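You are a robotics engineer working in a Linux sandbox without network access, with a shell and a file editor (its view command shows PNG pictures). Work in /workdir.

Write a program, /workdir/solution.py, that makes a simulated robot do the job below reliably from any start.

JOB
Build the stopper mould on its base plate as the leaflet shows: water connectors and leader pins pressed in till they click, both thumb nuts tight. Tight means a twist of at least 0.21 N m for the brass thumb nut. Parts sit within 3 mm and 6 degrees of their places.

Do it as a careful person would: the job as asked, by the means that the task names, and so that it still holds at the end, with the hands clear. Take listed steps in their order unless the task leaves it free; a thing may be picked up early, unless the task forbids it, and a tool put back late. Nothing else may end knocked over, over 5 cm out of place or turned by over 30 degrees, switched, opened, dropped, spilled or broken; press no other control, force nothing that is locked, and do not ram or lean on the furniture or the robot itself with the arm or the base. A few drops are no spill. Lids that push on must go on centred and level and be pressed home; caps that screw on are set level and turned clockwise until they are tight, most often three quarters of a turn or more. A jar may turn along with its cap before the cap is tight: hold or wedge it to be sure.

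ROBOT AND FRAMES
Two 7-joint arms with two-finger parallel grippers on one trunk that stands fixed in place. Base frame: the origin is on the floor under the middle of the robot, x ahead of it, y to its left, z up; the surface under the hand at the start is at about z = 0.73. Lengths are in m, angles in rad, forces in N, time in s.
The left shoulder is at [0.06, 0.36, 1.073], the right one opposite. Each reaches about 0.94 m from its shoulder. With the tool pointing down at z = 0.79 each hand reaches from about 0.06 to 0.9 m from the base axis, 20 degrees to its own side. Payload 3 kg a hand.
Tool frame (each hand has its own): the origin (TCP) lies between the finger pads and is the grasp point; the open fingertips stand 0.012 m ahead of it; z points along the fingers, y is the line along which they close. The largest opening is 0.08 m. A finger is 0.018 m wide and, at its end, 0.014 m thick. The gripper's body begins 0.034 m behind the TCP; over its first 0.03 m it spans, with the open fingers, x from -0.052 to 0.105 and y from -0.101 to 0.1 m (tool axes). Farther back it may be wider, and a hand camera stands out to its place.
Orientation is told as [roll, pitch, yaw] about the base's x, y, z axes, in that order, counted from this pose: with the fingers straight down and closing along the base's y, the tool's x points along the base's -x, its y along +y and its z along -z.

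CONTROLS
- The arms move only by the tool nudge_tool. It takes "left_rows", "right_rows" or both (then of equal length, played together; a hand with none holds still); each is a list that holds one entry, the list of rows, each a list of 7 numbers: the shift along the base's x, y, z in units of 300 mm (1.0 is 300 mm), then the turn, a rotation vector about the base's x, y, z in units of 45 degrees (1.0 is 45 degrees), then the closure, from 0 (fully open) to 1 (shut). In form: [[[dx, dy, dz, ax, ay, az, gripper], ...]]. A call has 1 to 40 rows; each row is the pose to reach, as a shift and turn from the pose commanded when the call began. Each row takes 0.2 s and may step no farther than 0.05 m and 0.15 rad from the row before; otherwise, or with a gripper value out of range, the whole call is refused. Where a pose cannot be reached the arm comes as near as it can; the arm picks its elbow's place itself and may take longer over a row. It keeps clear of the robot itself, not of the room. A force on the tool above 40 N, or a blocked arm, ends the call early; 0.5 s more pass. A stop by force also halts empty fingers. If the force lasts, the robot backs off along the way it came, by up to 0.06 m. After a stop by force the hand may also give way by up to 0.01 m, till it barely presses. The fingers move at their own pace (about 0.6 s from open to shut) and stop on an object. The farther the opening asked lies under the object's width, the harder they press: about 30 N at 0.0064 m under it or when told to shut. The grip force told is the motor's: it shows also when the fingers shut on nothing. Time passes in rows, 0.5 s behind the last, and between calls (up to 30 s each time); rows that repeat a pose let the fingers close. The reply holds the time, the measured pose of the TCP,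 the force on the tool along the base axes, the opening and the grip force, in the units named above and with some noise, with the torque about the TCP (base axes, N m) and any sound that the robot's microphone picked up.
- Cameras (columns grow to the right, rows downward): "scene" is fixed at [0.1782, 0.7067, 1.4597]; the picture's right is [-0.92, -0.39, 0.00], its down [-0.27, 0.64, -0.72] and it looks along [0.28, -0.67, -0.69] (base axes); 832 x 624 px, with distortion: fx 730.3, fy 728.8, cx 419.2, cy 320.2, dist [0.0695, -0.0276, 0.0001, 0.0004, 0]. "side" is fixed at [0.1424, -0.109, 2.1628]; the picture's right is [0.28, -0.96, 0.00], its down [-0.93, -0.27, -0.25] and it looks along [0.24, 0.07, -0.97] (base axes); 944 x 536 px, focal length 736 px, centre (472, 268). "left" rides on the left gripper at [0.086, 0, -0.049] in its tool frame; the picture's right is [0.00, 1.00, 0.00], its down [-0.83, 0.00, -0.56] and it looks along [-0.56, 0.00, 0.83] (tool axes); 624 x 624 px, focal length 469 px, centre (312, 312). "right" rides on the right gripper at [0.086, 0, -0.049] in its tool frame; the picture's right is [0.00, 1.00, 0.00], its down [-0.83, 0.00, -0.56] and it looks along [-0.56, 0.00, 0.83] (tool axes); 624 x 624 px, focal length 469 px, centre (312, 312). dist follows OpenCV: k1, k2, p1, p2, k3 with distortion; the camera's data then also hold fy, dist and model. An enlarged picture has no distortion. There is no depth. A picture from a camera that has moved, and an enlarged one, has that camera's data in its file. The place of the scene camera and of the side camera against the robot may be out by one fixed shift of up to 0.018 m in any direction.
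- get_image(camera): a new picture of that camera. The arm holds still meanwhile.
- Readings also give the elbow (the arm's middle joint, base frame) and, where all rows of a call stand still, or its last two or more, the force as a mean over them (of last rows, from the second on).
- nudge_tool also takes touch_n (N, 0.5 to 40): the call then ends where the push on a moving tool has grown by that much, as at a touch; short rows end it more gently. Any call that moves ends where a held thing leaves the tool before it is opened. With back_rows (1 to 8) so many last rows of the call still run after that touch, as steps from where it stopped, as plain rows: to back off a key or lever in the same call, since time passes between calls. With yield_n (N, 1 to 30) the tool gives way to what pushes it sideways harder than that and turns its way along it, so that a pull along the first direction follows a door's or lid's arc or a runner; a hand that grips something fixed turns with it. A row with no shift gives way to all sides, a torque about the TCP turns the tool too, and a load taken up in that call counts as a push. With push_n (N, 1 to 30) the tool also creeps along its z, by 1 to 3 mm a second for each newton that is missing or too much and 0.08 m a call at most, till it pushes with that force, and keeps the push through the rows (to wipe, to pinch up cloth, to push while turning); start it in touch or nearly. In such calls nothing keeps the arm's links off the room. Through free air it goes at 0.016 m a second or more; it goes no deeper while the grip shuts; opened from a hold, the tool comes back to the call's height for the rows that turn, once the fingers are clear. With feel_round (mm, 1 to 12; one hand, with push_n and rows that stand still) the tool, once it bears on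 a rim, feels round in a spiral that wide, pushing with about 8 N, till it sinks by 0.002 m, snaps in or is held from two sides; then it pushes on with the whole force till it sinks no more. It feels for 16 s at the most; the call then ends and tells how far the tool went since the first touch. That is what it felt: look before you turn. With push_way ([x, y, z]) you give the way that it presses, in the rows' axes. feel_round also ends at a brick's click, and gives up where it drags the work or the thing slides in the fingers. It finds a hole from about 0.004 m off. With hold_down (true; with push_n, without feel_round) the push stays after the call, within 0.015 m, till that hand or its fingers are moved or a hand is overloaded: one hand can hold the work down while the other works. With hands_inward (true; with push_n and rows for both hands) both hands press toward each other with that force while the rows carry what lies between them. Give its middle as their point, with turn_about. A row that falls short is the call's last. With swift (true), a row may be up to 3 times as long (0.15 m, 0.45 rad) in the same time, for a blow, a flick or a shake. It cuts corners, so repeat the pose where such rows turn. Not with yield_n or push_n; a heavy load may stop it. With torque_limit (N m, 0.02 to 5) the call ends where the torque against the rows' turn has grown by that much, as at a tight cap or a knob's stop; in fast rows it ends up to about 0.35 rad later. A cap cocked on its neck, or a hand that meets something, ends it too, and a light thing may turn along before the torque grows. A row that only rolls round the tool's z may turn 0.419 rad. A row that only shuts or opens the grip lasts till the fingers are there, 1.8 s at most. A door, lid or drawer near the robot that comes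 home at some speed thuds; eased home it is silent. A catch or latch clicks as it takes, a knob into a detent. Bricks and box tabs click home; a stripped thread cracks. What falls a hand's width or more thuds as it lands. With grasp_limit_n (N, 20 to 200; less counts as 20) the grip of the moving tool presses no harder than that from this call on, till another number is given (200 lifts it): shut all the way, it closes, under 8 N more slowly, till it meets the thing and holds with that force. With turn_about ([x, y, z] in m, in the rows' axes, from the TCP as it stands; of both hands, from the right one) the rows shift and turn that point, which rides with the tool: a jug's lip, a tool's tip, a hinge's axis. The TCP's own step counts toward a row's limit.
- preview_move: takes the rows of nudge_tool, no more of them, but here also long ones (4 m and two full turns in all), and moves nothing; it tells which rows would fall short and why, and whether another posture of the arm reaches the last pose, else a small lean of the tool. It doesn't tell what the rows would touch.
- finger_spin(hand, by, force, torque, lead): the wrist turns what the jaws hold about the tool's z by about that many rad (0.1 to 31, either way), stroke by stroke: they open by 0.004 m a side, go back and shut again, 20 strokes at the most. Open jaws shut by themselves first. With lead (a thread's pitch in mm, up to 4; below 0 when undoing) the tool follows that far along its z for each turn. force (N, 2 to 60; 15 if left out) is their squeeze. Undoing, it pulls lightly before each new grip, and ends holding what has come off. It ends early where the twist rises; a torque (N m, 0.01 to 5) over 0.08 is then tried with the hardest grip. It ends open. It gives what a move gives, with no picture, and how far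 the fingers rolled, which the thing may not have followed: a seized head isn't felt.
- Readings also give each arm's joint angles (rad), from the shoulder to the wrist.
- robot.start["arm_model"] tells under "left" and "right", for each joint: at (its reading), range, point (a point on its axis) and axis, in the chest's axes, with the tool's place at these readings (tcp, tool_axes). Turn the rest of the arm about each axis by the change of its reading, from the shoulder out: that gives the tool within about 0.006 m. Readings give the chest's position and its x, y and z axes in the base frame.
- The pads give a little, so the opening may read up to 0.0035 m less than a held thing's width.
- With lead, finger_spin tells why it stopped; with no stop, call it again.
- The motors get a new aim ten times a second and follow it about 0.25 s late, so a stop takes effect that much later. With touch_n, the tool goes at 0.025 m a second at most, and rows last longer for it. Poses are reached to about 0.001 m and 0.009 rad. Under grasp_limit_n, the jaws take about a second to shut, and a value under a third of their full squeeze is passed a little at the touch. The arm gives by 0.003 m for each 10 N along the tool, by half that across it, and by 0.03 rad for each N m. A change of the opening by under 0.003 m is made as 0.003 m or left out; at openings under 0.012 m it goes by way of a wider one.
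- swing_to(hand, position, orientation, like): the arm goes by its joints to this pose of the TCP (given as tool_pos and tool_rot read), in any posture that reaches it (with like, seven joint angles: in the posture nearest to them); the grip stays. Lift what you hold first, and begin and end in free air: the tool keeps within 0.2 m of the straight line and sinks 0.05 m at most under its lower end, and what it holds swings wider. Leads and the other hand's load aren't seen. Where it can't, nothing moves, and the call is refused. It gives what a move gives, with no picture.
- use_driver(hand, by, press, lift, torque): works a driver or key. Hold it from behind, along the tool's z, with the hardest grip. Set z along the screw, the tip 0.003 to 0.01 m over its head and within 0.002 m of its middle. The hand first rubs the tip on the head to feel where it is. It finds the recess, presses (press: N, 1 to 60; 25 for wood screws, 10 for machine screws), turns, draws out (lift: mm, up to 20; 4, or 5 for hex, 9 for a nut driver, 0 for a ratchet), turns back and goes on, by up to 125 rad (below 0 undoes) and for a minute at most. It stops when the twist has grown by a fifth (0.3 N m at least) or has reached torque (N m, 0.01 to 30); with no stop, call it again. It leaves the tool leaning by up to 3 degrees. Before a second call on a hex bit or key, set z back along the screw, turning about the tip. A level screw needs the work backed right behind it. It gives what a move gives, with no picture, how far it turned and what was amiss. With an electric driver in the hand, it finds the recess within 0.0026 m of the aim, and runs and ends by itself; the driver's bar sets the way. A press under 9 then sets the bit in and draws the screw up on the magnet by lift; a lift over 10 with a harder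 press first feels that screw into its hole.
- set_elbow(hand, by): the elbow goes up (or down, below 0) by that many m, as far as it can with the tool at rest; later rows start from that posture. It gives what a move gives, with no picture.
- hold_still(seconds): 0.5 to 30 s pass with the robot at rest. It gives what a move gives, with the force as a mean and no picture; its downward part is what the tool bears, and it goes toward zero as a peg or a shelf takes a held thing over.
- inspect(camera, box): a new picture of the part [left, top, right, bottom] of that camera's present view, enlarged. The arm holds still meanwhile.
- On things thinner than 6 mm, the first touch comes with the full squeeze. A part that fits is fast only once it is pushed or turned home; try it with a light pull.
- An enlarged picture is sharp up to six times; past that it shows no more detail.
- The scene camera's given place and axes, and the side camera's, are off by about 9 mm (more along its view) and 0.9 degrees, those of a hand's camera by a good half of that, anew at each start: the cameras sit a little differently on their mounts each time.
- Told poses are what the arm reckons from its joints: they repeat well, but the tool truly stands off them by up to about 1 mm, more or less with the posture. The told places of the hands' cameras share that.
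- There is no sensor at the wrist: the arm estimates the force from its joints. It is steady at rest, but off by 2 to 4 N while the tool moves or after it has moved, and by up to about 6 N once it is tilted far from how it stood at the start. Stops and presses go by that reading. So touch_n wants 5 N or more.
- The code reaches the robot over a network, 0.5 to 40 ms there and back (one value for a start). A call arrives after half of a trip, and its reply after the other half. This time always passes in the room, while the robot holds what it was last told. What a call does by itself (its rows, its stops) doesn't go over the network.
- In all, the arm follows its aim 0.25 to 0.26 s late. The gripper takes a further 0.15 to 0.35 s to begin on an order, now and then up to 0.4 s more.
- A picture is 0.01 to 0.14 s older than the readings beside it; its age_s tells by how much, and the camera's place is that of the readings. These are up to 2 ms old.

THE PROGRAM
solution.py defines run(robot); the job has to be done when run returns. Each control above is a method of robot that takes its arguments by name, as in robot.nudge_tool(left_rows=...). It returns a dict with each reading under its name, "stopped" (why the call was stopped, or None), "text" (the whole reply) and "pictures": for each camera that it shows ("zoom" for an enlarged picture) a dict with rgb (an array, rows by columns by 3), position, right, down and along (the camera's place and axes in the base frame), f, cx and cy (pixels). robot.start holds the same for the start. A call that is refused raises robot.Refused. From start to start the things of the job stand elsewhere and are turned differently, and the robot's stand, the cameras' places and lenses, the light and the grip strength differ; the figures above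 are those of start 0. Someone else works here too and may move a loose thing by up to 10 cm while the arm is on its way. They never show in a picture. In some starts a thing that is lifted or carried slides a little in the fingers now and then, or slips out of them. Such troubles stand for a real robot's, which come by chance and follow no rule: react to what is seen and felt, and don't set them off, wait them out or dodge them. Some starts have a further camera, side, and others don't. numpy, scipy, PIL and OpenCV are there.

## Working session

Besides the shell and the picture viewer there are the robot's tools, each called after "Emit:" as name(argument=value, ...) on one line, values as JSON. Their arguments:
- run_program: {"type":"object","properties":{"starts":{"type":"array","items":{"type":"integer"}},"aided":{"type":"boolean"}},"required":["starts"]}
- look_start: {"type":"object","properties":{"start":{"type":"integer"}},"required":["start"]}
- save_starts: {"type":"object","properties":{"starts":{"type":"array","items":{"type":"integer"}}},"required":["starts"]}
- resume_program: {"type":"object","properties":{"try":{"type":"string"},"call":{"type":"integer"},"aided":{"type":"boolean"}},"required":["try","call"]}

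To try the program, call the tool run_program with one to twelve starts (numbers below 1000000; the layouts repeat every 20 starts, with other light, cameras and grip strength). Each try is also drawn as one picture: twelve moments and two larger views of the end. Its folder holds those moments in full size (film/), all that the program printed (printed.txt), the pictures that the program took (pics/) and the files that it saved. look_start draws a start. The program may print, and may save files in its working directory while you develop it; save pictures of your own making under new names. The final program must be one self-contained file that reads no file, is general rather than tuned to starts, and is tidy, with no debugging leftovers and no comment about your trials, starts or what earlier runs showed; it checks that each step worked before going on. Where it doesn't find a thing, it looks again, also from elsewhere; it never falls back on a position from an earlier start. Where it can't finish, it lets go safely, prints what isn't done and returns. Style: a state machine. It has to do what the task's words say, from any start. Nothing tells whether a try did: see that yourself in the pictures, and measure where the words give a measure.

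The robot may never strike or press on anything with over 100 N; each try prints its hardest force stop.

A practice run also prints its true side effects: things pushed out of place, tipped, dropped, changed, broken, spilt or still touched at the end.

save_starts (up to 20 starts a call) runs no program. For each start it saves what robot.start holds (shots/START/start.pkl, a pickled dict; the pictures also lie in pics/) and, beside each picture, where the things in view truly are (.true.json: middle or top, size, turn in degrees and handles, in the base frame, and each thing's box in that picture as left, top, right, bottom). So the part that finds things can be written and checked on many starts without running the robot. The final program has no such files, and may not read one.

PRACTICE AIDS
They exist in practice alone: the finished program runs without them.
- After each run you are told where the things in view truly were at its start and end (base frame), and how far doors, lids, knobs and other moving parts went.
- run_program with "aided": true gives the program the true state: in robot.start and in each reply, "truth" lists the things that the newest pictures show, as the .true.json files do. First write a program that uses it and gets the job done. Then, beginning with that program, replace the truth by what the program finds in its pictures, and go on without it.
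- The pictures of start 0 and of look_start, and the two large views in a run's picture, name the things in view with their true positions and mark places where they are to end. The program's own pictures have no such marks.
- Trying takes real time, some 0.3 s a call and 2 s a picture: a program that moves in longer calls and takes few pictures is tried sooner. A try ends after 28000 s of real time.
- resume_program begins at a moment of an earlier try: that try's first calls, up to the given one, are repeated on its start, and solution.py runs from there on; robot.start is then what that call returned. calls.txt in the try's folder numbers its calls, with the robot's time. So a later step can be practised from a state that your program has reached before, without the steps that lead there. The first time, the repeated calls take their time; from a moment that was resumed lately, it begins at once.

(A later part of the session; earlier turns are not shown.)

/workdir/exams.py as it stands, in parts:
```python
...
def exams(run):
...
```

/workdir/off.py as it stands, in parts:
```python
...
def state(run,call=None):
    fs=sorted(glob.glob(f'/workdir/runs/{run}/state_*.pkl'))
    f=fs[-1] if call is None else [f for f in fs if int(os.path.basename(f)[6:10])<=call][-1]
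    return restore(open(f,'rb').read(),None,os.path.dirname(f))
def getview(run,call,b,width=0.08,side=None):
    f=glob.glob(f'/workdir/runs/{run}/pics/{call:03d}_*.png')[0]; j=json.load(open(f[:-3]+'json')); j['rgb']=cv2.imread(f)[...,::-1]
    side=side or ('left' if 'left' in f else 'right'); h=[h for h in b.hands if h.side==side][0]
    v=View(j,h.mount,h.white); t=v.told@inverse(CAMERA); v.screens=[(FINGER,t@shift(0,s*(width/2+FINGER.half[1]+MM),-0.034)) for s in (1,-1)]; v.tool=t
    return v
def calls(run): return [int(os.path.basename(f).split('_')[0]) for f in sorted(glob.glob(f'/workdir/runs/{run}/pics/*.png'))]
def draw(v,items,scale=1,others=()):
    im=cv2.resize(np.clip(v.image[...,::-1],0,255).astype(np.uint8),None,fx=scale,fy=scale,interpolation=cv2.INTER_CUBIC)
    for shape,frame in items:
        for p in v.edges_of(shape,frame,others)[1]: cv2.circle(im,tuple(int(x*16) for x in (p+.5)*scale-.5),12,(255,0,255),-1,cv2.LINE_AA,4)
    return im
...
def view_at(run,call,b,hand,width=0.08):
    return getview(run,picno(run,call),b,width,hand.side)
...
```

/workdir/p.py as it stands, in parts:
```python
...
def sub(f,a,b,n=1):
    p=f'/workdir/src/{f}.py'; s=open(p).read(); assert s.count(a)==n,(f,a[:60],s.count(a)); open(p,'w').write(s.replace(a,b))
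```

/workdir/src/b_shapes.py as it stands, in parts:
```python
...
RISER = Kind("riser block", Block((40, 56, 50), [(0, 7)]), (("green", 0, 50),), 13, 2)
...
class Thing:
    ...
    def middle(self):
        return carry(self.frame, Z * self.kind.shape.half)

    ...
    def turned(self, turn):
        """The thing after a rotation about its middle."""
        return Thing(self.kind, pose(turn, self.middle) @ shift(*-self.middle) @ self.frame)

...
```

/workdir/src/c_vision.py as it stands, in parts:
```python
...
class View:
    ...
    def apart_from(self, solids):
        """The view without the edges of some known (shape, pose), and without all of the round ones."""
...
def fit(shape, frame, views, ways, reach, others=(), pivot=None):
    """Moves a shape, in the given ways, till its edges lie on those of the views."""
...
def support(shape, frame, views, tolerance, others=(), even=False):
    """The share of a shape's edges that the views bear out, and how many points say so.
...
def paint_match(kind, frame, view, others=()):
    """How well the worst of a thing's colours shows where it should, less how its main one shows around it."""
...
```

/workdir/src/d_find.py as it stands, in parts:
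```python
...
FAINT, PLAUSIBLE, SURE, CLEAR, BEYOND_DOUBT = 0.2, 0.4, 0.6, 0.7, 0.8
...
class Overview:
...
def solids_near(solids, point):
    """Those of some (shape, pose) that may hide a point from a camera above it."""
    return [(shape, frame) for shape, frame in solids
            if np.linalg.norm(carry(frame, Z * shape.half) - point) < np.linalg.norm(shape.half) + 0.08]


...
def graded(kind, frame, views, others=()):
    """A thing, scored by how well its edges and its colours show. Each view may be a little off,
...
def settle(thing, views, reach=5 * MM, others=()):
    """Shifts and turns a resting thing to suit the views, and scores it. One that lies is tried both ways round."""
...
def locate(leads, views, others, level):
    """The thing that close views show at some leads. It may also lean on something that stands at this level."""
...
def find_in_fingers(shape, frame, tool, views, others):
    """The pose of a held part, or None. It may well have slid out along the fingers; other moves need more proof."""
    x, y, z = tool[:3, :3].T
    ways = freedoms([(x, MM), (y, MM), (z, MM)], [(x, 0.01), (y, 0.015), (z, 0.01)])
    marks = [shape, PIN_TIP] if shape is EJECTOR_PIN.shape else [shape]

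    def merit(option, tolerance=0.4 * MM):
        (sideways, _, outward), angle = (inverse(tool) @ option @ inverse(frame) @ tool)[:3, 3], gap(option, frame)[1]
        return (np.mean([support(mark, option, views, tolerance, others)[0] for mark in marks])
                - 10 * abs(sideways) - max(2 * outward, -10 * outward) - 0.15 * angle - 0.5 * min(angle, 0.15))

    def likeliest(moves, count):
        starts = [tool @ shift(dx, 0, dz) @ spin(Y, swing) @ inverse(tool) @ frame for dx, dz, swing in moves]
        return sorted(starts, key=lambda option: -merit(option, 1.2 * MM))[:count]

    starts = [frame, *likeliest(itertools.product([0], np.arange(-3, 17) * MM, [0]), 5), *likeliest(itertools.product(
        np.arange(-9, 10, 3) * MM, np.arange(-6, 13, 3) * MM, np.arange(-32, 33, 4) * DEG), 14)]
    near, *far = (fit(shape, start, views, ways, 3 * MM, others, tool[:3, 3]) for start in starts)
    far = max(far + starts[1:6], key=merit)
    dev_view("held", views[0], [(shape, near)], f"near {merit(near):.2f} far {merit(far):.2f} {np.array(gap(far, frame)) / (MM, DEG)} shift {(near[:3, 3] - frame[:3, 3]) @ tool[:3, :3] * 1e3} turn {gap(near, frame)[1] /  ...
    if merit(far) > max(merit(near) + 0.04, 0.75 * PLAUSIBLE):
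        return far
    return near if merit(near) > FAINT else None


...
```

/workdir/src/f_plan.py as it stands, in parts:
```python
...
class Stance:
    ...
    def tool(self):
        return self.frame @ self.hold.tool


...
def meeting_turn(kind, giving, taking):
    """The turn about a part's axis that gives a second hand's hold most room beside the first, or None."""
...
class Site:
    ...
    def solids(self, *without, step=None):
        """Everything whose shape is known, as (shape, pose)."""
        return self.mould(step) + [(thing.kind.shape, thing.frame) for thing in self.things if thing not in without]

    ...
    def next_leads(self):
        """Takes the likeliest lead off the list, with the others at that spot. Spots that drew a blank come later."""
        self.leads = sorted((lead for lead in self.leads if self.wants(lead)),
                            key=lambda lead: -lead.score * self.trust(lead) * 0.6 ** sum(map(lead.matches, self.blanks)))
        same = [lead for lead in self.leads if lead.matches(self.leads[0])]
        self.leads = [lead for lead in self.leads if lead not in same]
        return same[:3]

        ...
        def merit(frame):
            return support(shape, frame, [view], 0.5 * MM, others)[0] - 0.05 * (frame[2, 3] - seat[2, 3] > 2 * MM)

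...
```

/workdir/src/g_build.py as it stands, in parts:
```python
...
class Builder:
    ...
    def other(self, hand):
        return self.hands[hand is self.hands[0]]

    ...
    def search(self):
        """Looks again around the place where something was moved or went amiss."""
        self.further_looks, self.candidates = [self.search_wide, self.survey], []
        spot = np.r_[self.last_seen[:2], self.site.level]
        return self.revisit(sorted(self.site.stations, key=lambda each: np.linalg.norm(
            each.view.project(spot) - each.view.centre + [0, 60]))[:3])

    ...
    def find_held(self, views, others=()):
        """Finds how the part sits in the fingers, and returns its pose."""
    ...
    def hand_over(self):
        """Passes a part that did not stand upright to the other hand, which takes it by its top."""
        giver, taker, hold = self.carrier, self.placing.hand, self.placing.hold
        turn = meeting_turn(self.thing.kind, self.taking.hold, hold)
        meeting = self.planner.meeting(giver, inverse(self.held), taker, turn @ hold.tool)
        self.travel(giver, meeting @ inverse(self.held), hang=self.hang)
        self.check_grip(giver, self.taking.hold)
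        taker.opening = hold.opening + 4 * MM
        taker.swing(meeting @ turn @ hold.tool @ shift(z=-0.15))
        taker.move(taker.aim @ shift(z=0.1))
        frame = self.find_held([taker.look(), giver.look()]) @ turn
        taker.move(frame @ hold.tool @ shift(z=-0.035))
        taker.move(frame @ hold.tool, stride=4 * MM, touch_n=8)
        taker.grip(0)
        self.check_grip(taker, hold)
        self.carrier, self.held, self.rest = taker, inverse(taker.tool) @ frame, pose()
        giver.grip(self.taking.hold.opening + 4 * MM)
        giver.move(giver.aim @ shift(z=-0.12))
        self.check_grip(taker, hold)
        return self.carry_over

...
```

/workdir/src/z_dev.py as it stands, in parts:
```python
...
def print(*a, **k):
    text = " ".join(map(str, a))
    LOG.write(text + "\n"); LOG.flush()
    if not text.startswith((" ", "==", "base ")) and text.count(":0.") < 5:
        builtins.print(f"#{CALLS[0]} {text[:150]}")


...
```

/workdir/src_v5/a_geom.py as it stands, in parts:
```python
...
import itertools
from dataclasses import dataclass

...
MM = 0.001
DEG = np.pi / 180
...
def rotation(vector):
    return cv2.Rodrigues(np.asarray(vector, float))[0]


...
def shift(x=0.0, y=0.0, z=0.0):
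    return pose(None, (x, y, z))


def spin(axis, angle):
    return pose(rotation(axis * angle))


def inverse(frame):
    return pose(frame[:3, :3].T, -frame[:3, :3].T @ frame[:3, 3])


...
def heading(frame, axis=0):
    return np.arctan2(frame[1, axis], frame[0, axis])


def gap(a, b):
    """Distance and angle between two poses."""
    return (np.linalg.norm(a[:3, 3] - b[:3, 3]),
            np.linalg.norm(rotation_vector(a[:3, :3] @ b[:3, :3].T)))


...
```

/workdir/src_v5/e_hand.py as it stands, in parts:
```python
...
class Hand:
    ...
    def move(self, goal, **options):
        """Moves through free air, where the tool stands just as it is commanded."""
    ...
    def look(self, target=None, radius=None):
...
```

View /workdir/v/m1.png

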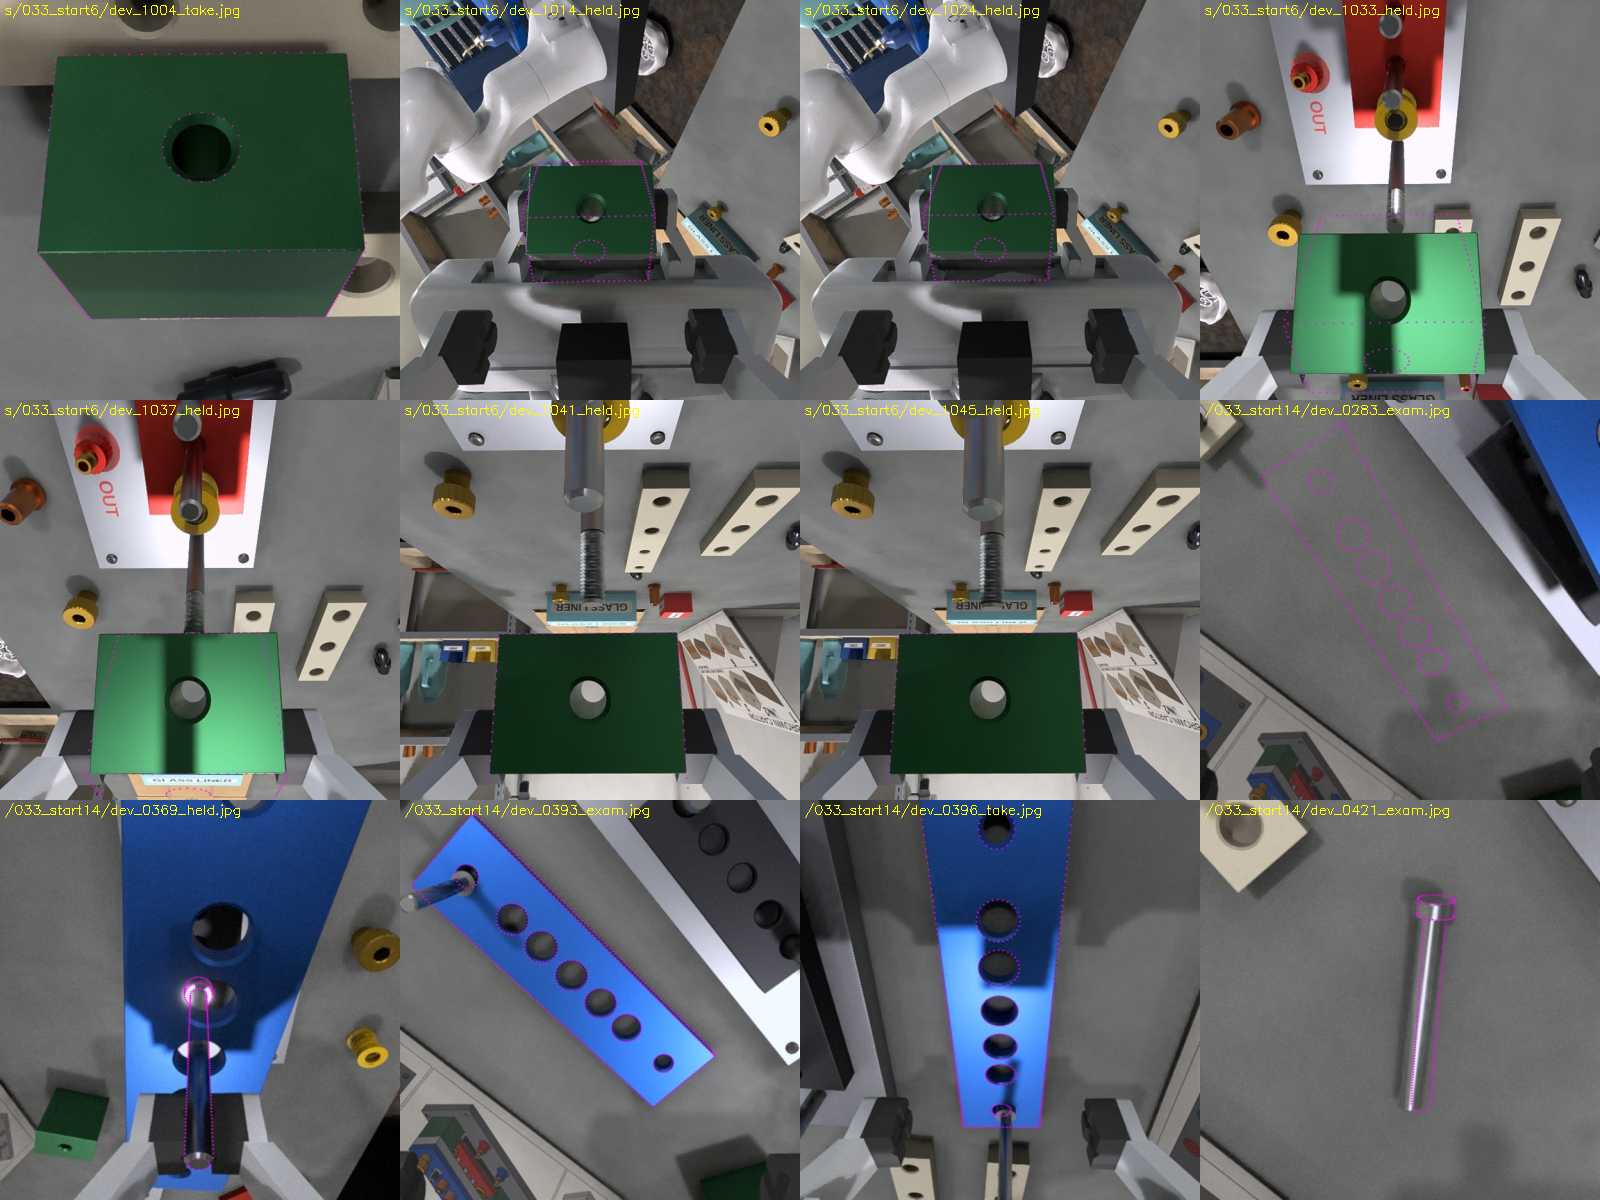

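```bash
cd /workdir && cat > t.py <<'E'
exec(open('/workdir/off.py').read())
np.set_printoptions(precision=2,suppress=True,linewidth=190)
dev_view=lambda *a,**k:None
run='033_start6'
b=state(run,1008); 
print(sorted(os.path.basename(f) for f in glob.glob(f'/workdir/runs/{run}/state_10[0-3]*')))
t=b.taking; print('hold',t.hold.tool[:3,3]*1e3,'\n',t.hold.tool[:3,:3],'\n',t.tool, b.thing.frame)
print(b.placing.hold.tool)
E
python3 t.py; python3 - <<'E'
import glob
print(sorted(glob.glob('/workdir/runs/033_start6/pics/1[01]*.png'))[-40:])
E
sed -n 1000,1030p runs/033_start6/calls.txt | tr '\n' ';'
```

```text
['state_1008_hand_over.pkl', 'state_1014_recover.pkl', 'state_1018_hand_over.pkl', 'state_1029_carry_over.pkl', 'state_1032_insert.pkl', 'state_1036_insert.pkl', 'state_1037_carry_over.pkl']
hold [-1.92 -0.   21.  ] 
 [[-0.26  0.    0.97]
 [ 0.    1.   -0.  ]
 [-0.97  0.   -0.26]] 
 [[-0.99  0.02  0.16  0.64]
 [ 0.02  1.   -0.   -0.25]
 [-0.16  0.   -0.99  0.76]
 [ 0.    0.    0.    1.  ]] [[-0.41 -0.02 -0.91  0.67]
 [ 0.01 -1.    0.02 -0.25]
 [-0.91  0.    0.41  0.75]
 [ 0.    0.    0.    1.  ]]
[[-1.    0.    0.    0.  ]
 [ 0.    1.    0.    0.  ]
 [ 0.    0.   -1.    0.05]
 [ 0.    0.    0.    1.  ]]
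['/workdir/runs/033_start6/pics/1039_zoom.png', '/workdir/runs/033_start6/pics/1042_zoom.png', '/workdir/runs/033_start6/pics/1044_zoom.png', '/workdir/runs/033_start6/pics/1046_zoom.png', '/workdir/runs/033_start6/pics/1050_left.png', '/workdir/runs/033_start6/pics/1058_left.png', '/workdir/runs/033_start6/pics/1063_left.png', '/workdir/runs/033_start6/pics/1068_zoom.png', '/workdir/runs/033_start6/pics/106_zoom.png', '/workdir/runs/033_start6/pics/1078_left.png', '/workdir/runs/033_start6/pics/1079_right.png', '/workdir/runs/033_start6/pics/1088_left.png', '/workdir/runs/033_start6/pics/1089_right.png', '/workdir/runs/033_start6/pics/1098_left.png', '/workdir/runs/033_start6/pics/109_zoom.png', '/workdir/runs/033_start6/pics/1102_left.png', '/workdir/runs/033_start6/pics/1106_left.png', '/workdir/runs/033_start6/pics/1110_left.png', '/workdir/runs/033_start6/pics/1114_left.png', '/workdir/runs/033_start6/pics/1118_left.png', '/workdir/runs/033_start6/pics/111_zoom.png', '/workdir/runs/033_start6/pics/1122_left.png', '/workdir/runs/033_start6/pics/1126_left.png', '/workdir/runs/033_start6/pics/1135_left.png', '/workdir/runs/033_start6/pics/113_zoom.png', '/workdir/runs/033_start6/pics/1140_left.png', '/workdir/runs/033_start6/pics/1144_left.png', '/workdir/runs/033_start6/pics/1148_left.png', '/workdir/runs/033_start6/pics/1152_left.png', '/workdir/runs/033_start6/pics/1156_left.png', '/workdir/runs/033_start6/pics/1160_left.png', '/workdir/runs/033_start6/pics/1169_left.png', '/workdir/runs/033_start6/pics/1173_left.png', '/workdir/runs/033_start6/pics/1177_left.png', '/workdir/runs/033_start6/pics/117_zoom.png', '/workdir/runs/033_start6/pics/1181_left.png', '/workdir/runs/033_start6/pics/1185_left.png', '/workdir/runs/033_start6/pics/1189_left.png', '/workdir/runs/033_start6/pics/1193_left.png',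 '/workdir/runs/033_start6/pics/119_zoom.png']
1000 1682.2 s nudge_tool;1001 1685.1 s swing_to;1002 1687.8 s swing_to;1003 1689.7 s nudge_tool;1004 1689.7 s inspect;1005 1690.4 s nudge_tool;1006 1693.5 s nudge_tool;1007 1695.4 s nudge_tool;1008 1697.3 s nudge_tool;1009 1698.8 s nudge_tool;1010 1702.2 s swing_to;1011 1704.9 s swing_to;1012 1706.2 s nudge_tool;1013 1706.2 s get_image;1014 1706.2 s get_image;1015 1708.5 s nudge_tool;1016 1709.7 s nudge_tool;1017 1710.4 s nudge_tool;1018 1712.5 s nudge_tool;1019 1714.8 s swing_to;1020 1715.5 s swing_to;1021 1718.2 s swing_to;1022 1720.1 s nudge_tool;1023 1720.1 s get_image;1024 1720.1 s get_image;1025 1722.2 s nudge_tool;1026 1724.5 s nudge_tool;1027 1726.4 s nudge_tool;1028 1727.7 s nudge_tool;1029 1729.0 s nudge_tool;1030 1731.7 s swing_to;
```

```bash
cd /workdir && cat > t.py <<'E'
exec(open('/workdir/off.py').read())
np.set_printoptions(precision=2,suppress=True,linewidth=190)
dev_view=lambda *a,**k:None
run='033_start6'
b=state(run,1014); g=b.carrier; t=b.other(g)
vs=[getview(run,1078,b,t.width,'left'),getview(run,1079,b,g.width,'right')]
fr=g.tool@b.held; shape=RISER.shape
res=[]
for sw in range(-90,91,3):
  for dx in (-9,-6,-3,0,3,6,9):
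    for dz in (-6,-3,0,3,6,9,12):
        f=g.tool@shift(dx*MM,0,dz*MM)@spin(Y,sw*DEG)@inverse(g.tool)@fr
        res.append((support(shape,f,vs,1.2*MM)[0],sw,dx,dz,f))
res.sort(key=lambda r:-r[0]); print([(round(float(r[0]),2),)+r[1:4] for r in res[:8]])
cv2.imwrite('v/m1.png',np.vstack([np.hstack([draw(v,[(shape,f)],0.8) for v in vs]) for f in (fr,res[0][4])]))
E
python3 t.py
```

```text
[(0.74, 48, -3, -3), (0.7, 48, 3, -6), (0.68, 42, -9, 0), (0.66, 45, -9, 0), (0.66, 45, -3, -3), (0.65, 45, 0, -3), (0.64, 42, -6, 0), (0.63, 45, -6, 0)]
```

View /workdir/v/m1.png

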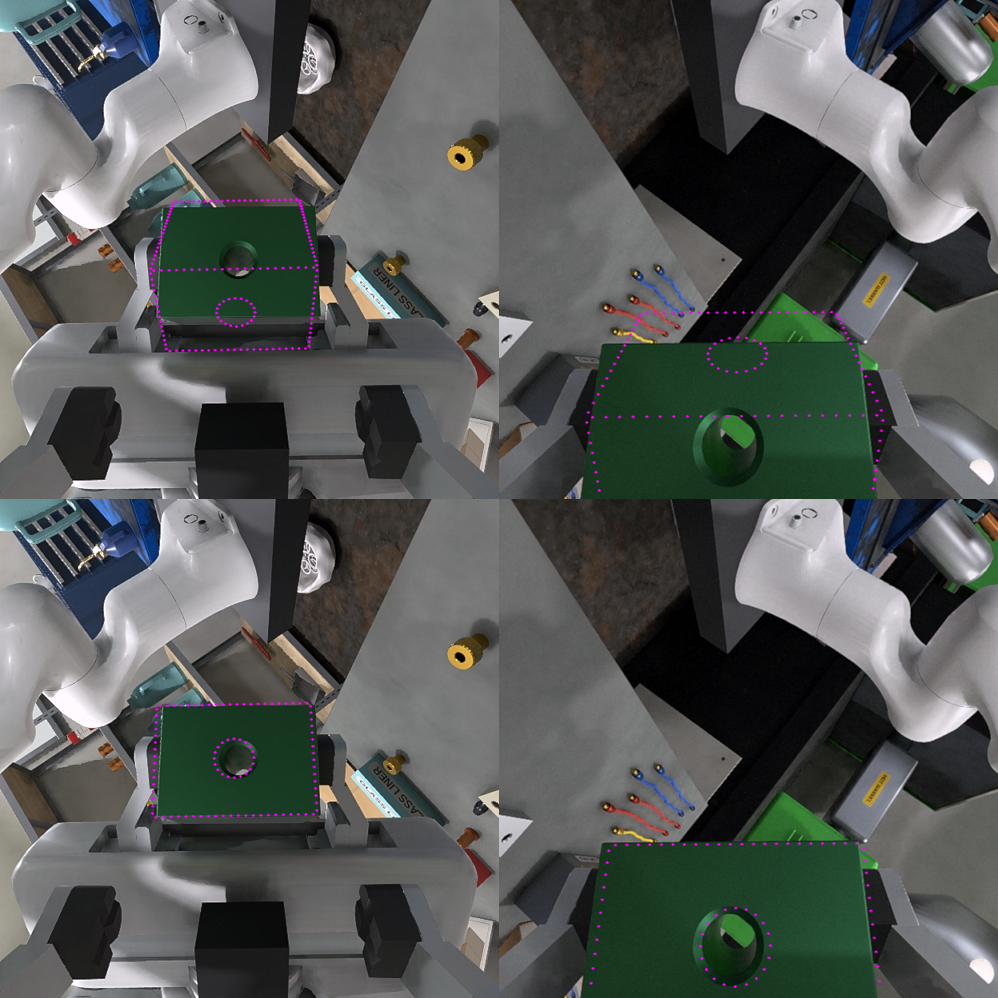

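```bash
cd /workdir && python3 - <<'E'
exec(open('p.py').read())
sub('d_find','''    starts = [frame, *likeliest(itertools.product([0], np.arange(-3, 17) * MM, [0]), 5), *likeliest(itertools.product(
        np.arange(-9, 10, 3) * MM, np.arange(-6, 13, 3) * MM, np.arange(-32, 33, 4) * DEG), 14)]
    near, *far = (fit(shape, start, views, ways, 3 * MM, others, tool[:3, 3]) for start in starts)
    far = max(far + starts[1:6], key=merit)
''','''    def fitted(start):
        return fit(shape, start, views, ways, 3 * MM, others, tool[:3, 3])

    near = fitted(frame)
    widest = 32 if merit(near) > PLAUSIBLE else 64
    slid = likeliest(itertools.product([0], np.arange(-3, 17) * MM, [0]), 5)
    swung = likeliest(itertools.product(np.arange(-9, 10, 3) * MM, np.arange(-6, 13, 3) * MM,
                                        np.arange(-widest, widest + 1, 4) * DEG), 14)
    far = max([*map(fitted, slid + swung), *slid], key=merit)
''')
sub('g_build','''        turn = meeting_turn(self.thing.kind, self.taking.hold, hold)
        meeting''','''        turn = meeting_turn(self.thing.kind, self.taking.hold, hold)
        if turn is None:
            return self.set_aside
        meeting''')
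sub('g_build','''        frame = self.find_held([taker.look(), giver.look()]) @ turn
''','''        frame = self.find_held([taker.look(), giver.look()]) @ turn
        if gap(inverse(self.held), self.taking.hold.tool)[1] > 15 * DEG:
            self.taking.hold = dataclasses.replace(self.taking.hold, tool=inverse(self.held))
            taker.move(taker.aim @ shift(z=-0.1))
            return self.hand_over
''')
E
sed -i 's/dataclasses.replace(/replace(/' src/g_build.py; sed -i 's/from dataclasses import dataclass/from dataclasses import dataclass, replace/' src/a_geom.py
cat > t.py <<'E'
exec(open('/workdir/off.py').read())
np.set_printoptions(precision=2,suppress=True,linewidth=190)
dev_view=lambda *a,**k:None
run='033_start14'
b=state(run,415); site=b.site
L=site.next_leads(); print([(round(float(l.score),2),l.middle*1e3,round(float(l.frame[2,2]),2),round(heading(l.frame,2)/DEG)) for l in L])
print(open(f'/workdir/runs/{run}/calls.txt').read().splitlines()[414:422])
cs=[int(l.split()[0]) for l in open(f'/workdir/runs/{run}/calls.txt') if l.split()[-1]=='inspect' and 415<int(l.split()[0])<=421]
h=b.hands[int(L[0].middle[1] < min(site.base[1, 3], 0.1))]
others=solids_near(site.solids(),L[0].middle)
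vs=[view_at(run,c,b,h).apart_from(others) for c in cs]
t=locate(L,vs,others,site.level); print(t.score,t.middle*1e3)
for v in vs:
    s=settle(t,[v],4*MM,others); print(s.score,s.middle*1e3,heading(s.frame,2)/DEG, support(t.kind.shape,s.frame,[v],0.6*MM,others,True),paint_match(t.kind,s.frame,v,others))
cv2.imwrite('v/m1.png',np.hstack([cv2.resize(draw(v,[(t.kind.shape,t.frame)]),(520,520)) for v in vs]))
E
python3 t.py
```

```text
[(1.0, array([682.79, -88.12, 772.85]), 1.0, 0), (0.31, array([680.61, -73.96, 734.44]), -0.04, 50)]
['415 686.5 s get_image', '416 690.6 s swing_to', '417 690.6 s inspect', '418 694.2 s swing_to', '419 694.2 s inspect', '420 696.0 s swing_to', '421 696.0 s inspect', '422 701.0 s swing_to']
0.3527628466155374 [683.95 -68.51 734.44]
0.258562183546483 [683.72 -67.49 734.44] 44.34023084004806 (np.float64(0.2646468853536259), 206) 0.99030304
0.48039241702916324 [683.94 -68.41 734.44] 45.05586148585059 (np.float64(0.4808608861146557), 216) 0.7757669
0.32439448537125437 [683.47 -68.96 734.44] 44.43346224707445 (np.float64(0.3255422696840364), 204) 0.80252993
```

View /workdir/v/m1.png

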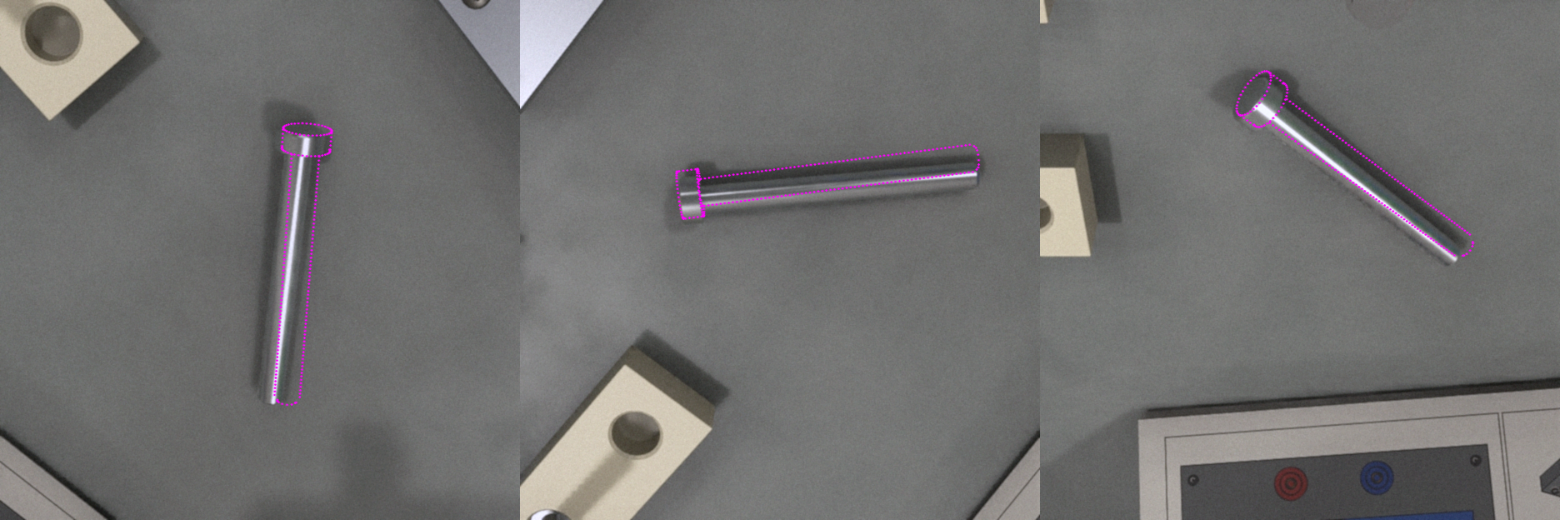

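```bash
cd /workdir && cat >> t.py <<'E'
res=[]
for da in np.arange(-6,6.1,0.5):
  for dl in np.arange(-4,4.1,0.5):
    f=shift(*(np.cross(Z,t.frame[:3,2])*dl*MM))@t.turned(rotation(Z*da*DEG)).frame
    res.append((support(t.kind.shape,f,vs,0.6*MM,others,True)[0],da,dl,f))
res.sort(key=lambda r:-r[0]); print([(round(float(r[0]),2),float(r[1]),float(r[2])) for r in res[:8]])
print(graded(t.kind,res[0][3],vs,others).score,[graded(t.kind,res[0][3],[v],others).score for v in vs],[v.faint for v in vs])
cv2.imwrite('v/m1.png',np.hstack([cv2.resize(draw(v,[(t.kind.shape,res[0][3])]),(520,520)) for v in vs]))
E
python3 t.py | tail -2; grep -H "exam: ejector pin" runs/02[6-9]_*/log.txt runs/03*/log.txt | grep "rise -0.0[34]" | awk '{if ($9>0.4) print}' | sed 's/runs.//; s/.log.txt://; s/exam: ejector pin//' | cut -c1-130
```

```text
[(0.47, -2.5, -3.5), (0.47, -2.0, -3.5), (0.44, -3.0, -3.5), (0.44, -1.5, -3.5), (0.43, -1.5, -3.0), (0.43, -2.0, -3.0), (0.42, -3.0, -4.0), (0.42, -1.0, -3.0)]
0.45126604831793604 [np.float64(0.3548175754521144), np.float64(0.5178743494234123), np.float64(0.47827993333429275)] [np.float32(4.1239443), np.float32(4.167054), np.float32(4.2262855)]
029_start40    #334  lead 0.28 score 0.55 at [639.38 -12.35 734.3 ] rise -0.04 moved [-5.19  4.26  0.  ]
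029_start40    #372  lead 0.29 score 0.55 at [639.36 -12.33 734.3 ] rise -0.04 moved [-3.67 -0.95  0.  ]
032_start54    #402  lead 0.36 score 0.80 at [765.86  82.54 734.83] rise -0.04 moved [-1.71 -6.9   0.  ]
032_start54    #444  lead 1.00 score 0.82 at [765.8   82.75 734.83] rise -0.04 moved [-0.07  0.21  0.  ]
032_start54    #460  lead 1.00 score 0.82 at [765.97  82.63 734.83] rise -0.04 moved [ 0.17 -0.12  0.  ]
032_start54    #476  lead 1.00 score 0.83 at [765.65  82.7  734.83] rise -0.04 moved [-0.31  0.07  0.  ]
032_start54    #492  lead 1.00 score 0.82 at [765.95  82.69 734.83] rise -0.04 moved [ 0.29 -0.01  0.  ]
032_start54    #508  lead 1.00 score 0.82 at [765.84  82.63 734.83] rise -0.04 moved [-0.1  -0.06  0.  ]
032_start54    #524  lead 1.00 score 0.82 at [765.44  82.52 734.83] rise -0.04 moved [-0.4  -0.11  0.  ]
032_start54    #540  lead 1.00 score 0.82 at [765.79  82.5  734.83] rise -0.04 moved [ 0.34 -0.01  0.  ]
032_start54    #556  lead 1.00 score 0.82 at [765.94  82.44 734.83] rise -0.04 moved [ 0.16 -0.06  0.  ]
033_start11    #297  lead 0.40 score 0.68 at [756.11 -19.26 734.87] rise -0.04 moved [ 3.55 -5.98  0.  ]
033_start11    #362  lead 1.00 score 0.68 at [755.97 -19.3  734.87] rise -0.04 moved [-0.14 -0.04  0.  ]
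033_start11    #398  lead 1.00 score 0.69 at [755.87 -19.31 734.87] rise -0.04 moved [-0.11 -0.01  0.  ]
033_start11    #404  lead 0.44 score 0.69 at [647.45  12.8  734.87] rise -0.04 moved [2.82 5.65 0.  ]
033_start11    #513  lead 0.39 score 0.59 at [690.46  82.86 734.87] rise -0.04 moved [ 2.15 -6.6   0.  ]
033_start11    #561  lead 0.36 score 0.57 at [691.55  83.48 734.87] rise -0.04 moved [-2.17  2.43  0.  ]
033_start11    #606  lead 1.00 score 0.65 at [647.28  12.87 734.87] rise -0.04 moved [-0.17  0.07  0.  ]
033_start11    #613  lead 0.37 score 0.65 at [689.64  82.48 734.87] rise -0.04 moved [ 1.77 -6.08  0.  ]
033_start11    #658  lead 0.33 score 0.45 at [724.17  15.36 734.87] rise -0.04 moved [1.15 5.64 0.  ]
033_start11    #708  lead 0.34 score 0.45 at [721.22  14.   734.87] rise -0.04 moved [-2.41  5.56  0.  ]
033_start11    #772  lead 0.36 score 0.55 at [722.66  14.89 734.87] rise -0.04 moved [-0.52 -0.41  0.  ]
033_start11    #819  lead 1.00 score 0.53 at [722.67  14.82 734.87] rise -0.04 moved [ 0.01 -0.07  0.  ]
033_start11    #831  lead 0.36 score 0.44 at [ 452.34 -123.41  734.87] rise -0.04 moved [-3.76 -4.78  0.  ]
033_start11    #867  lead 0.38 score 0.46 at [ 452.92 -123.68  734.87] rise -0.04 moved [-3.19 -4.85  0.  ]
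033_start11    #873  lead 0.34 score 0.54 at [722.66  14.88 734.87] rise -0.04 moved [-0.48  6.7   0.  ]
033_start11    #931  lead 0.33 score 0.53 at [721.92  14.39 734.87] rise -0.04 moved [-0.19 -0.01  0.  ]
033_start11    #978  lead 1.00 score 0.54 at [722.37  14.9  734.87] rise -0.04 moved [-0.29  0.02  0.  ]
033_start11    #984  lead 0.38 score 0.46 at [ 452.48 -123.48  734.87] rise -0.04 moved [-3.59 -4.61  0.  ]
033_start11    #1026  lead 0.40 score 0.43 at [ 457.32 -118.98  734.87] rise -0.04 moved [ 0.98 -0.03  0.  ]
033_start11    #1032  lead 0.36 score 0.55 at [722.79  14.95 734.87] rise -0.04 moved [0.59 7.09 0.  ]
033_start11    #1090  lead 0.36 score 0.54 at [722.27  14.69 734.87] rise -0.04 moved [ 2.24 -5.02  0.  ]
033_start11    #1096  lead 0.34 score 0.56 at [ 453.86 -123.98  734.87] rise -0.04 moved [-2.18 -5.81  0.  ]
033_start11    #1175  lead 1.00 score 0.50 at [677.44 -42.21 734.87] rise -0.04 moved [-1.92  3.65  0.  ]
033_start11    #1188  lead 0.31 score 0.43 at [794.15 198.45 734.87] rise -0.04 moved [-0.05  8.11  0.  ]
033_start11    #1211  lead 0.40 score 0.59 at [679.76 -45.11 734.87] rise -0.04 moved [4.74 1.97 0.  ]
033_start11    #1224  lead 0.25 score 0.44 at [793.42 198.29 734.87] rise -0.04 moved [-0.34 -5.72  0.  ]
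033_start11    #1263  lead 0.35 score 0.50 at [677.36 -42.16 734.87] rise -0.04 moved [1.75 4.81 0.  ]
033_start13    #272  lead 0.47 score 0.63 at [ 651.61 -188.73  734.83] rise -0.04 moved [-0.53 -5.42  0.  ]
033_start13    #328  lead 0.37 score 0.56 at [637.71 -10.32 734.83] rise -0.04 moved [ 1.15 -1.03  0.  ]
033_start13    #348  lead 0.24 score 0.51 at [636.69 -12.6  739.3 ] rise -0.03 moved [ 30.16   9.58 -11.52]
033_start13    #546  lead 0.34 score 0.68 at [ 653.02 -119.36  734.83] rise -0.04 moved [ 1.19 -0.25  0.  ]
033_start13    #573  lead 1.00 score 0.66 at [ 653.16 -119.41  734.83] rise -0.04 moved [ 0.14 -0.05  0.  ]
033_start14    #463  lead 0.29 score 0.48 at [686.49 -70.84 734.44] rise -0.04 moved [-6.02 -2.9   0.  ]
033_start14    #1180  lead 0.24 score 0.42 at [614.94 632.59 734.44] rise -0.04 moved [3.71 5.87 0.  ]
033_start14    #1279  lead 0.30 score 0.44 at [686.64 -71.13 734.44] rise -0.04 moved [-5.98 -3.29  0.  ]
033_start14    #1402  lead 1.00 score 0.46 at [686.44 -70.76 734.44] rise -0.04 moved [-0.21  0.37  0.  ]
033_start14    #1450  lead 0.26 score 0.48 at [686.49 -70.92 734.44] rise -0.04 moved [-3.31 -3.92  0.  ]
033_start14    #1553  lead 1.00 score 0.47 at [686.67 -70.94 734.44] rise -0.04 moved [ 0.18 -0.03  0.  ]
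033_start14    #1597  lead 0.30 score 0.46 at [686.48 -71.01 734.44] rise -0.04 moved [-5.88 -2.72  0.  ]
033_start18    #365  lead 0.42 score 0.74 at [719.11  36.86 734.5 ] rise -0.04 moved [6.11 0.91 0.  ]
033_start18    #414  lead 1.00 score 0.72 at [718.52  37.12 734.5 ] rise -0.04 moved [0.29 0.49 0.  ]
033_start6    #262  lead 0.37 score 0.58 at [580.37  76.5  764.34] rise -0.04 moved [-7.23 -1.63 14.  ]
033_start6    #312  lead 0.36 score 0.57 at [580.34  76.61 764.34] rise -0.04 moved [-8.9  -2.21 14.  ]
033_start6    #546  lead 0.34 score 0.41 at [ 699.87 -128.54  734.34] rise -0.04 moved [-0.29 -2.28  0.  ]
033_start6    #596  lead 0.33 score 0.45 at [ 698.45 -126.91  734.34] rise -0.04 moved [-2.19 -4.27  0.  ]
033_start6    #675  lead 0.33 score 0.53 at [580.23  68.94 764.34] rise -0.04 moved [3.79 3.55 0.  ]
033_start6    #817  lead 1.00 score 0.65 at [ 518.27 -256.16  734.34] rise -0.04 moved [-0.94  0.06  0.  ]
033_start9    #493  lead 0.40 score 0.46 at [805.97 298.21 734.44] rise -0.04 moved [-0.8  -6.22  0.  ]
033_start9    #546  lead 0.21 score 0.41 at [629.13 -45.8  736.99] rise -0.04 moved [ -2.84  -5.66 -13.46]
033_start9    #569  lead 0.34 score 0.44 at [615.09 769.71 734.44] rise -0.04 moved [ 3.87 -1.22  0.  ]
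033_start9    #639  lead 0.37 score 0.46 at [806.53 298.1  734.44] rise -0.04 moved [ 0.48 -6.18  0.  ]
033_start9    #704  lead 0.41 score 0.60 at [627.23 -51.89 734.44] rise -0.04 moved [-3.46 -6.75  0.  ]
033_start9    #771  lead 0.36 score 0.46 at [806.51 297.95 734.44] rise -0.04 moved [-0.59 -6.86  0.  ]
033_start9    #831  lead 0.35 score 0.48 at [614.56 776.13 734.44] rise -0.04 moved [2.11 2.56 0.  ]
033_start9    #867  lead 0.29 score 0.48 at [614.6  775.65 734.44] rise -0.04 moved [3.27 1.58 0.  ]
033_start9    #933  lead 0.36 score 0.44 at [805.6  298.29 734.44] rise -0.04 moved [-0.5  -6.56  0.  ]
033_start9    #978  lead 1.00 score 0.45 at [615.04 775.63 734.44] rise -0.04 moved [ 0.45 -0.02  0.  ]
033_start9    #1032  lead 0.25 score 0.47 at [614.83 775.85 734.44] rise -0.04 moved [3.27 4.23 0.  ]
033_start9    #1039  lead 0.40 score 0.54 at [627.77 -51.81 734.44] rise -0.04 moved [-2.77 -5.09  0.  ]
033_start9    #1160  lead 0.34 score 0.47 at [614.97 775.75 734.44] rise -0.04 moved [3.71 2.71 0.  ]
033_start9    #1207  lead 0.40 score 0.55 at [627.45 -51.89 734.44] rise -0.04 moved [-3.45 -6.    0.  ]
033_start9    #1320  lead 0.30 score 0.47 at [615.   775.96 734.44] rise -0.04 moved [2.85 6.03 0.  ]
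033_start9    #1446  lead 0.39 score 0.45 at [806.22 298.26 734.44] rise -0.04 moved [-0.67 -6.68  0.  ]
```

View /workdir/v/m1.png

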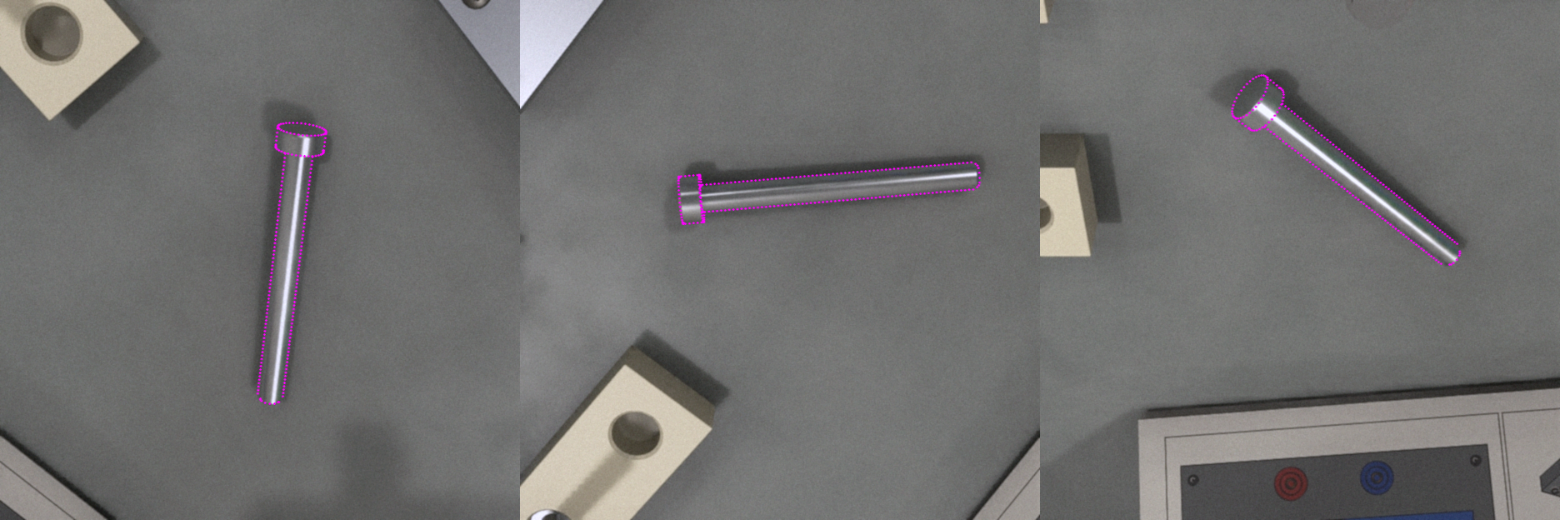

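```bash
cd /workdir && cat exams.py; sed -n 1,100p src/b_shapes.py
```

```text
# collects the examinations of a run: (call, leads, views, others, thing)
exec(open('off.py').read())
import re
def exams(run):
    ins=[int(l.split()[0]) for l in open(f'/workdir/runs/{run}/calls.txt') if l.split()[-1]=='inspect']
    log=[(int(m[1]),m[2],float(m[3]),float(m[4])) for m in re.finditer(r'#(\d+) exam: (.*) lead ([\d.]+) score ([\d.]+)',open(f'/workdir/runs/{run}/log.txt').read())]
    fs=sorted(glob.glob(f'/workdir/runs/{run}/state_*.pkl'))
    for i,f in enumerate(fs):
        if not f.endswith('_examine.pkl'): continue
        b=restore(open(f,'rb').read(),None,os.path.dirname(f)); c=int(os.path.basename(f)[6:10]); end=int(os.path.basename(fs[i+1])[6:10]) if i+1<len(fs) else 1e9
        mine=[e for e in log if c<e[0]<=end]
        while mine and (L:=b.site.next_leads()):
            e=mine[0]
            if L[0].kind.name!=e[1] or abs(L[0].score-e[2])>0.006: continue
            mine.pop(0); hand=b.hands[int(L[0].middle[1] < min(b.site.base[1, 3], 0.1))]
            V=[view_at(run,k,b,hand) for k in ins if c<k<=e[0]]; c=e[0]
            O=solids_near(b.site.solids(),L[0].middle)
            yield e,L,V,O

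# ---------------------------------------------------------------- shapes

def circle(centre, radius, spacing):
    """Points and tangents of a level circle."""
    count = 4 * max(3, int(np.pi / 2 * radius / spacing))
    angles = np.arange(count) * 2 * np.pi / count
    outward = np.c_[np.cos(angles), np.sin(angles), np.zeros(count)]
    return np.hstack([centre + radius * outward, np.cross(Z, outward)])


def line(a, b, spacing):
    """Points and tangents of a straight edge."""
    a, b = np.asarray(a, float), np.asarray(b, float)
    count = max(1, int(np.linalg.norm(b - a) / spacing))
    along = (np.arange(count)[:, None] + 0.5) / count
    return np.hstack([a + (b - a) * along, np.tile(unit(b - a), (count, 1))])


def trace(polygon, spacing):
    """Evenly spaced points round a polygon."""
    closed = np.vstack([polygon, polygon[:1]])
    way = np.r_[0, np.cumsum(np.linalg.norm(np.diff(closed, axis=0), axis=1))]
    stops = np.linspace(0, way[-1], int(np.clip(way[-1] / spacing, 12, 400)), endpoint=False)
    return np.stack([np.interp(stops, way, values) for values in closed.T], axis=1)


class Turned:
    """A body of revolution about z. The profile lists (height, radius) in mm."""

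    SPACING = 1.2 * MM

    def __init__(self, profile, bore=0.0, reversible=False):
        self.profile = np.array(profile, float) * MM
        self.bore, self.reversible = bore * MM, reversible
        self.height, radius = self.profile.max(axis=0)
        self.half = np.array([radius, radius, self.height / 2])
        self.walls = np.array([[*a, *b] for a, b in itertools.pairwise(self.profile) if b[0] > a[0]])
        steps = [point for i, point in enumerate(self.profile) if i in (0, len(profile) - 1)
                 or point[0] in (self.profile[i - 1, 0], self.profile[i + 1, 0])]
        self.rims = np.vstack([circle(Z * h, r, self.SPACING) for h, r in steps])
        self.mouths = [circle(Z * h, self.bore, self.SPACING) for h in (0, self.height)]

    def radius_at(self, height):
        return np.interp(height, *self.profile.T, left=0, right=0)

    def corners(self, margin):
        """Points that span the body, grown by a margin."""
        return np.vstack([circle(Z * (h + margin * (2 * h / self.height - 1)), r + margin, 4 * MM)[:, :3]
                          for h, r in self.profile])

    def surface(self):
        """Points all over the body, for keeping clear of it."""
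        heights = np.linspace(0, self.height, int(self.height / (4 * MM)) + 2)
        rings = (*self.profile, *zip(heights, self.radius_at(heights)))
        return np.vstack([circle(Z * h, r, 2 * MM)[:, :3] for h, r in rings])

    def edges(self, eye):
        """The edges that show from a point, as rows of point and tangent."""
        distance = np.hypot(*eye[:2]) + 1e-9
        toward = np.array([*eye[:2] / distance, 0])
        across = np.cross(Z, toward)
        found = [self.rims]
        for h0, r0, h1, r1 in self.walls:
            cosine = (r0 + (r1 - r0) / (h1 - h0) * (eye[2] - h0)) / distance
            for side in (1, -1) if abs(cosine) < 0.9 else ():
                outward = cosine * toward + side * np.sqrt(1 - cosine ** 2) * across
                found.append(line(Z * h0 + r0 * outward, Z * h1 + r1 * outward, self.SPACING))
        if self.bore and not 0 < eye[2] < self.height:
            found.append(self.mouths[int(eye[2] > 0)])
        found = np.vstack(found)
        mouth = np.hypot(found[:, 0], found[:, 1]) < self.bore + 1e-6
        return found[mouth | ~self.hides(found[:, :3], eye)]

    def hides(self, points, eye):
        """Which points lie behind the body, seen from the eye."""
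        ray = (eye - points)[:, None]
        start = points[:, None]
        h0, r0, h1, r1 = self.walls.T
        ends = (np.stack([h0 + 0.2 * MM, h1 - 0.2 * MM])[:, None] - start[..., 2]) / (ray[..., 2] + 1e-12)
        first, last = np.maximum(ends.min(0), 0), np.minimum(ends.max(0), 1)
        nearest = -np.sum(start[..., :2] * ray[..., :2], -1) / (np.sum(ray[..., :2] ** 2, -1) + 1e-12)
        at = start + ray * np.clip(nearest, first, last)[..., None]
        radius = r0 + (r1 - r0) * (at[..., 2] - h0) / (h1 - h0)
        return np.any((first < last) & (np.hypot(at[..., 0], at[..., 1]) < radius - 0.25 * MM), axis=1)

    def skin(self, eye, low, high):
        """Points of the surface between two heights that face the eye."""
        heights, angles = np.meshgrid(np.linspace(low, high, 7)[1:-1], np.arange(12) * np.pi / 6)
        outward = np.c_[np.cos(angles.ravel()), np.sin(angles.ravel()), np.zeros(angles.size)]
        points = outward * self.radius_at(heights.ravel())[:, None] + Z * heights.ravel()[:, None]
        found = [points[np.sum(unit(eye - points) * outward, axis=1) > 0.3]]
        for end, facing in ((0, eye[2] < 0), (-1, eye[2] > self.height)):
            h, r = self.profile[end]
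            if facing and low <= h <= high:
                found.append(circle(Z * h, (r + self.bore) / 2, 2 * MM)[:, :3])
        found = np.vstack(found)
        return found[~self.hides(found, eye)]

    def attitudes(self):
```

```bash
cd /workdir && cat > pinset.py <<'E'
# collects all ejector pin examinations
exec(open('/workdir/exams.py').read())
dev_view=lambda *a,**k:None
D=[]
for d in sorted(glob.glob('/workdir/runs/02[6-9]_*')+glob.glob('/workdir/runs/03*_*')):
    run=os.path.basename(d)
    if not os.path.exists(d+'/log.txt') or 'exam: ejector pin' not in open(d+'/log.txt').read(): continue
    txt=open(d+'/log.txt').read()
    try:
        for e,L,V,O in exams(run):
            if e[1]!='ejector pin': continue
            m=re.search(rf'#{e[0]} exam: .* at \[(.*?)\] rise (\S+)',txt)
            D.append(dict(run=run,call=e[0],score=e[3],mid=np.array(m[1].split(),float)*MM,rise=float(m[2]),n=len(V),lead=L[0].middle,lrise=L[0].frame[2,2]))
    except Exception as x: print(run,repr(x))
pickle.dump(D,open('/workdir/pinset.pkl','wb')); print(len(D))
import collections; print(collections.Counter(d['run'] for d in D))
E
time python3 pinset.py; grep -l "truth\|truly" runs/033_start14/* 2>/dev/null | head; ls runs/033_start14 | grep -v "^state\|^dev\|^ref"
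```

```text
400
Counter({'033_start14': 114, '033_start9': 110, '033_start11': 78, '033_start6': 39, '033_start13': 19, '029_start40': 12, '032_start54': 10, '027_start29': 6, '033_start18': 5, '029_start46': 3, '027_start36': 2, '033_start5': 2})
runs/033_start14/solution.py
calls.txt
film
film.png
log.txt
pics
printed.txt
solution.py
real	1m30.367s
user	1m21.435s
sys	0m3.613s
```

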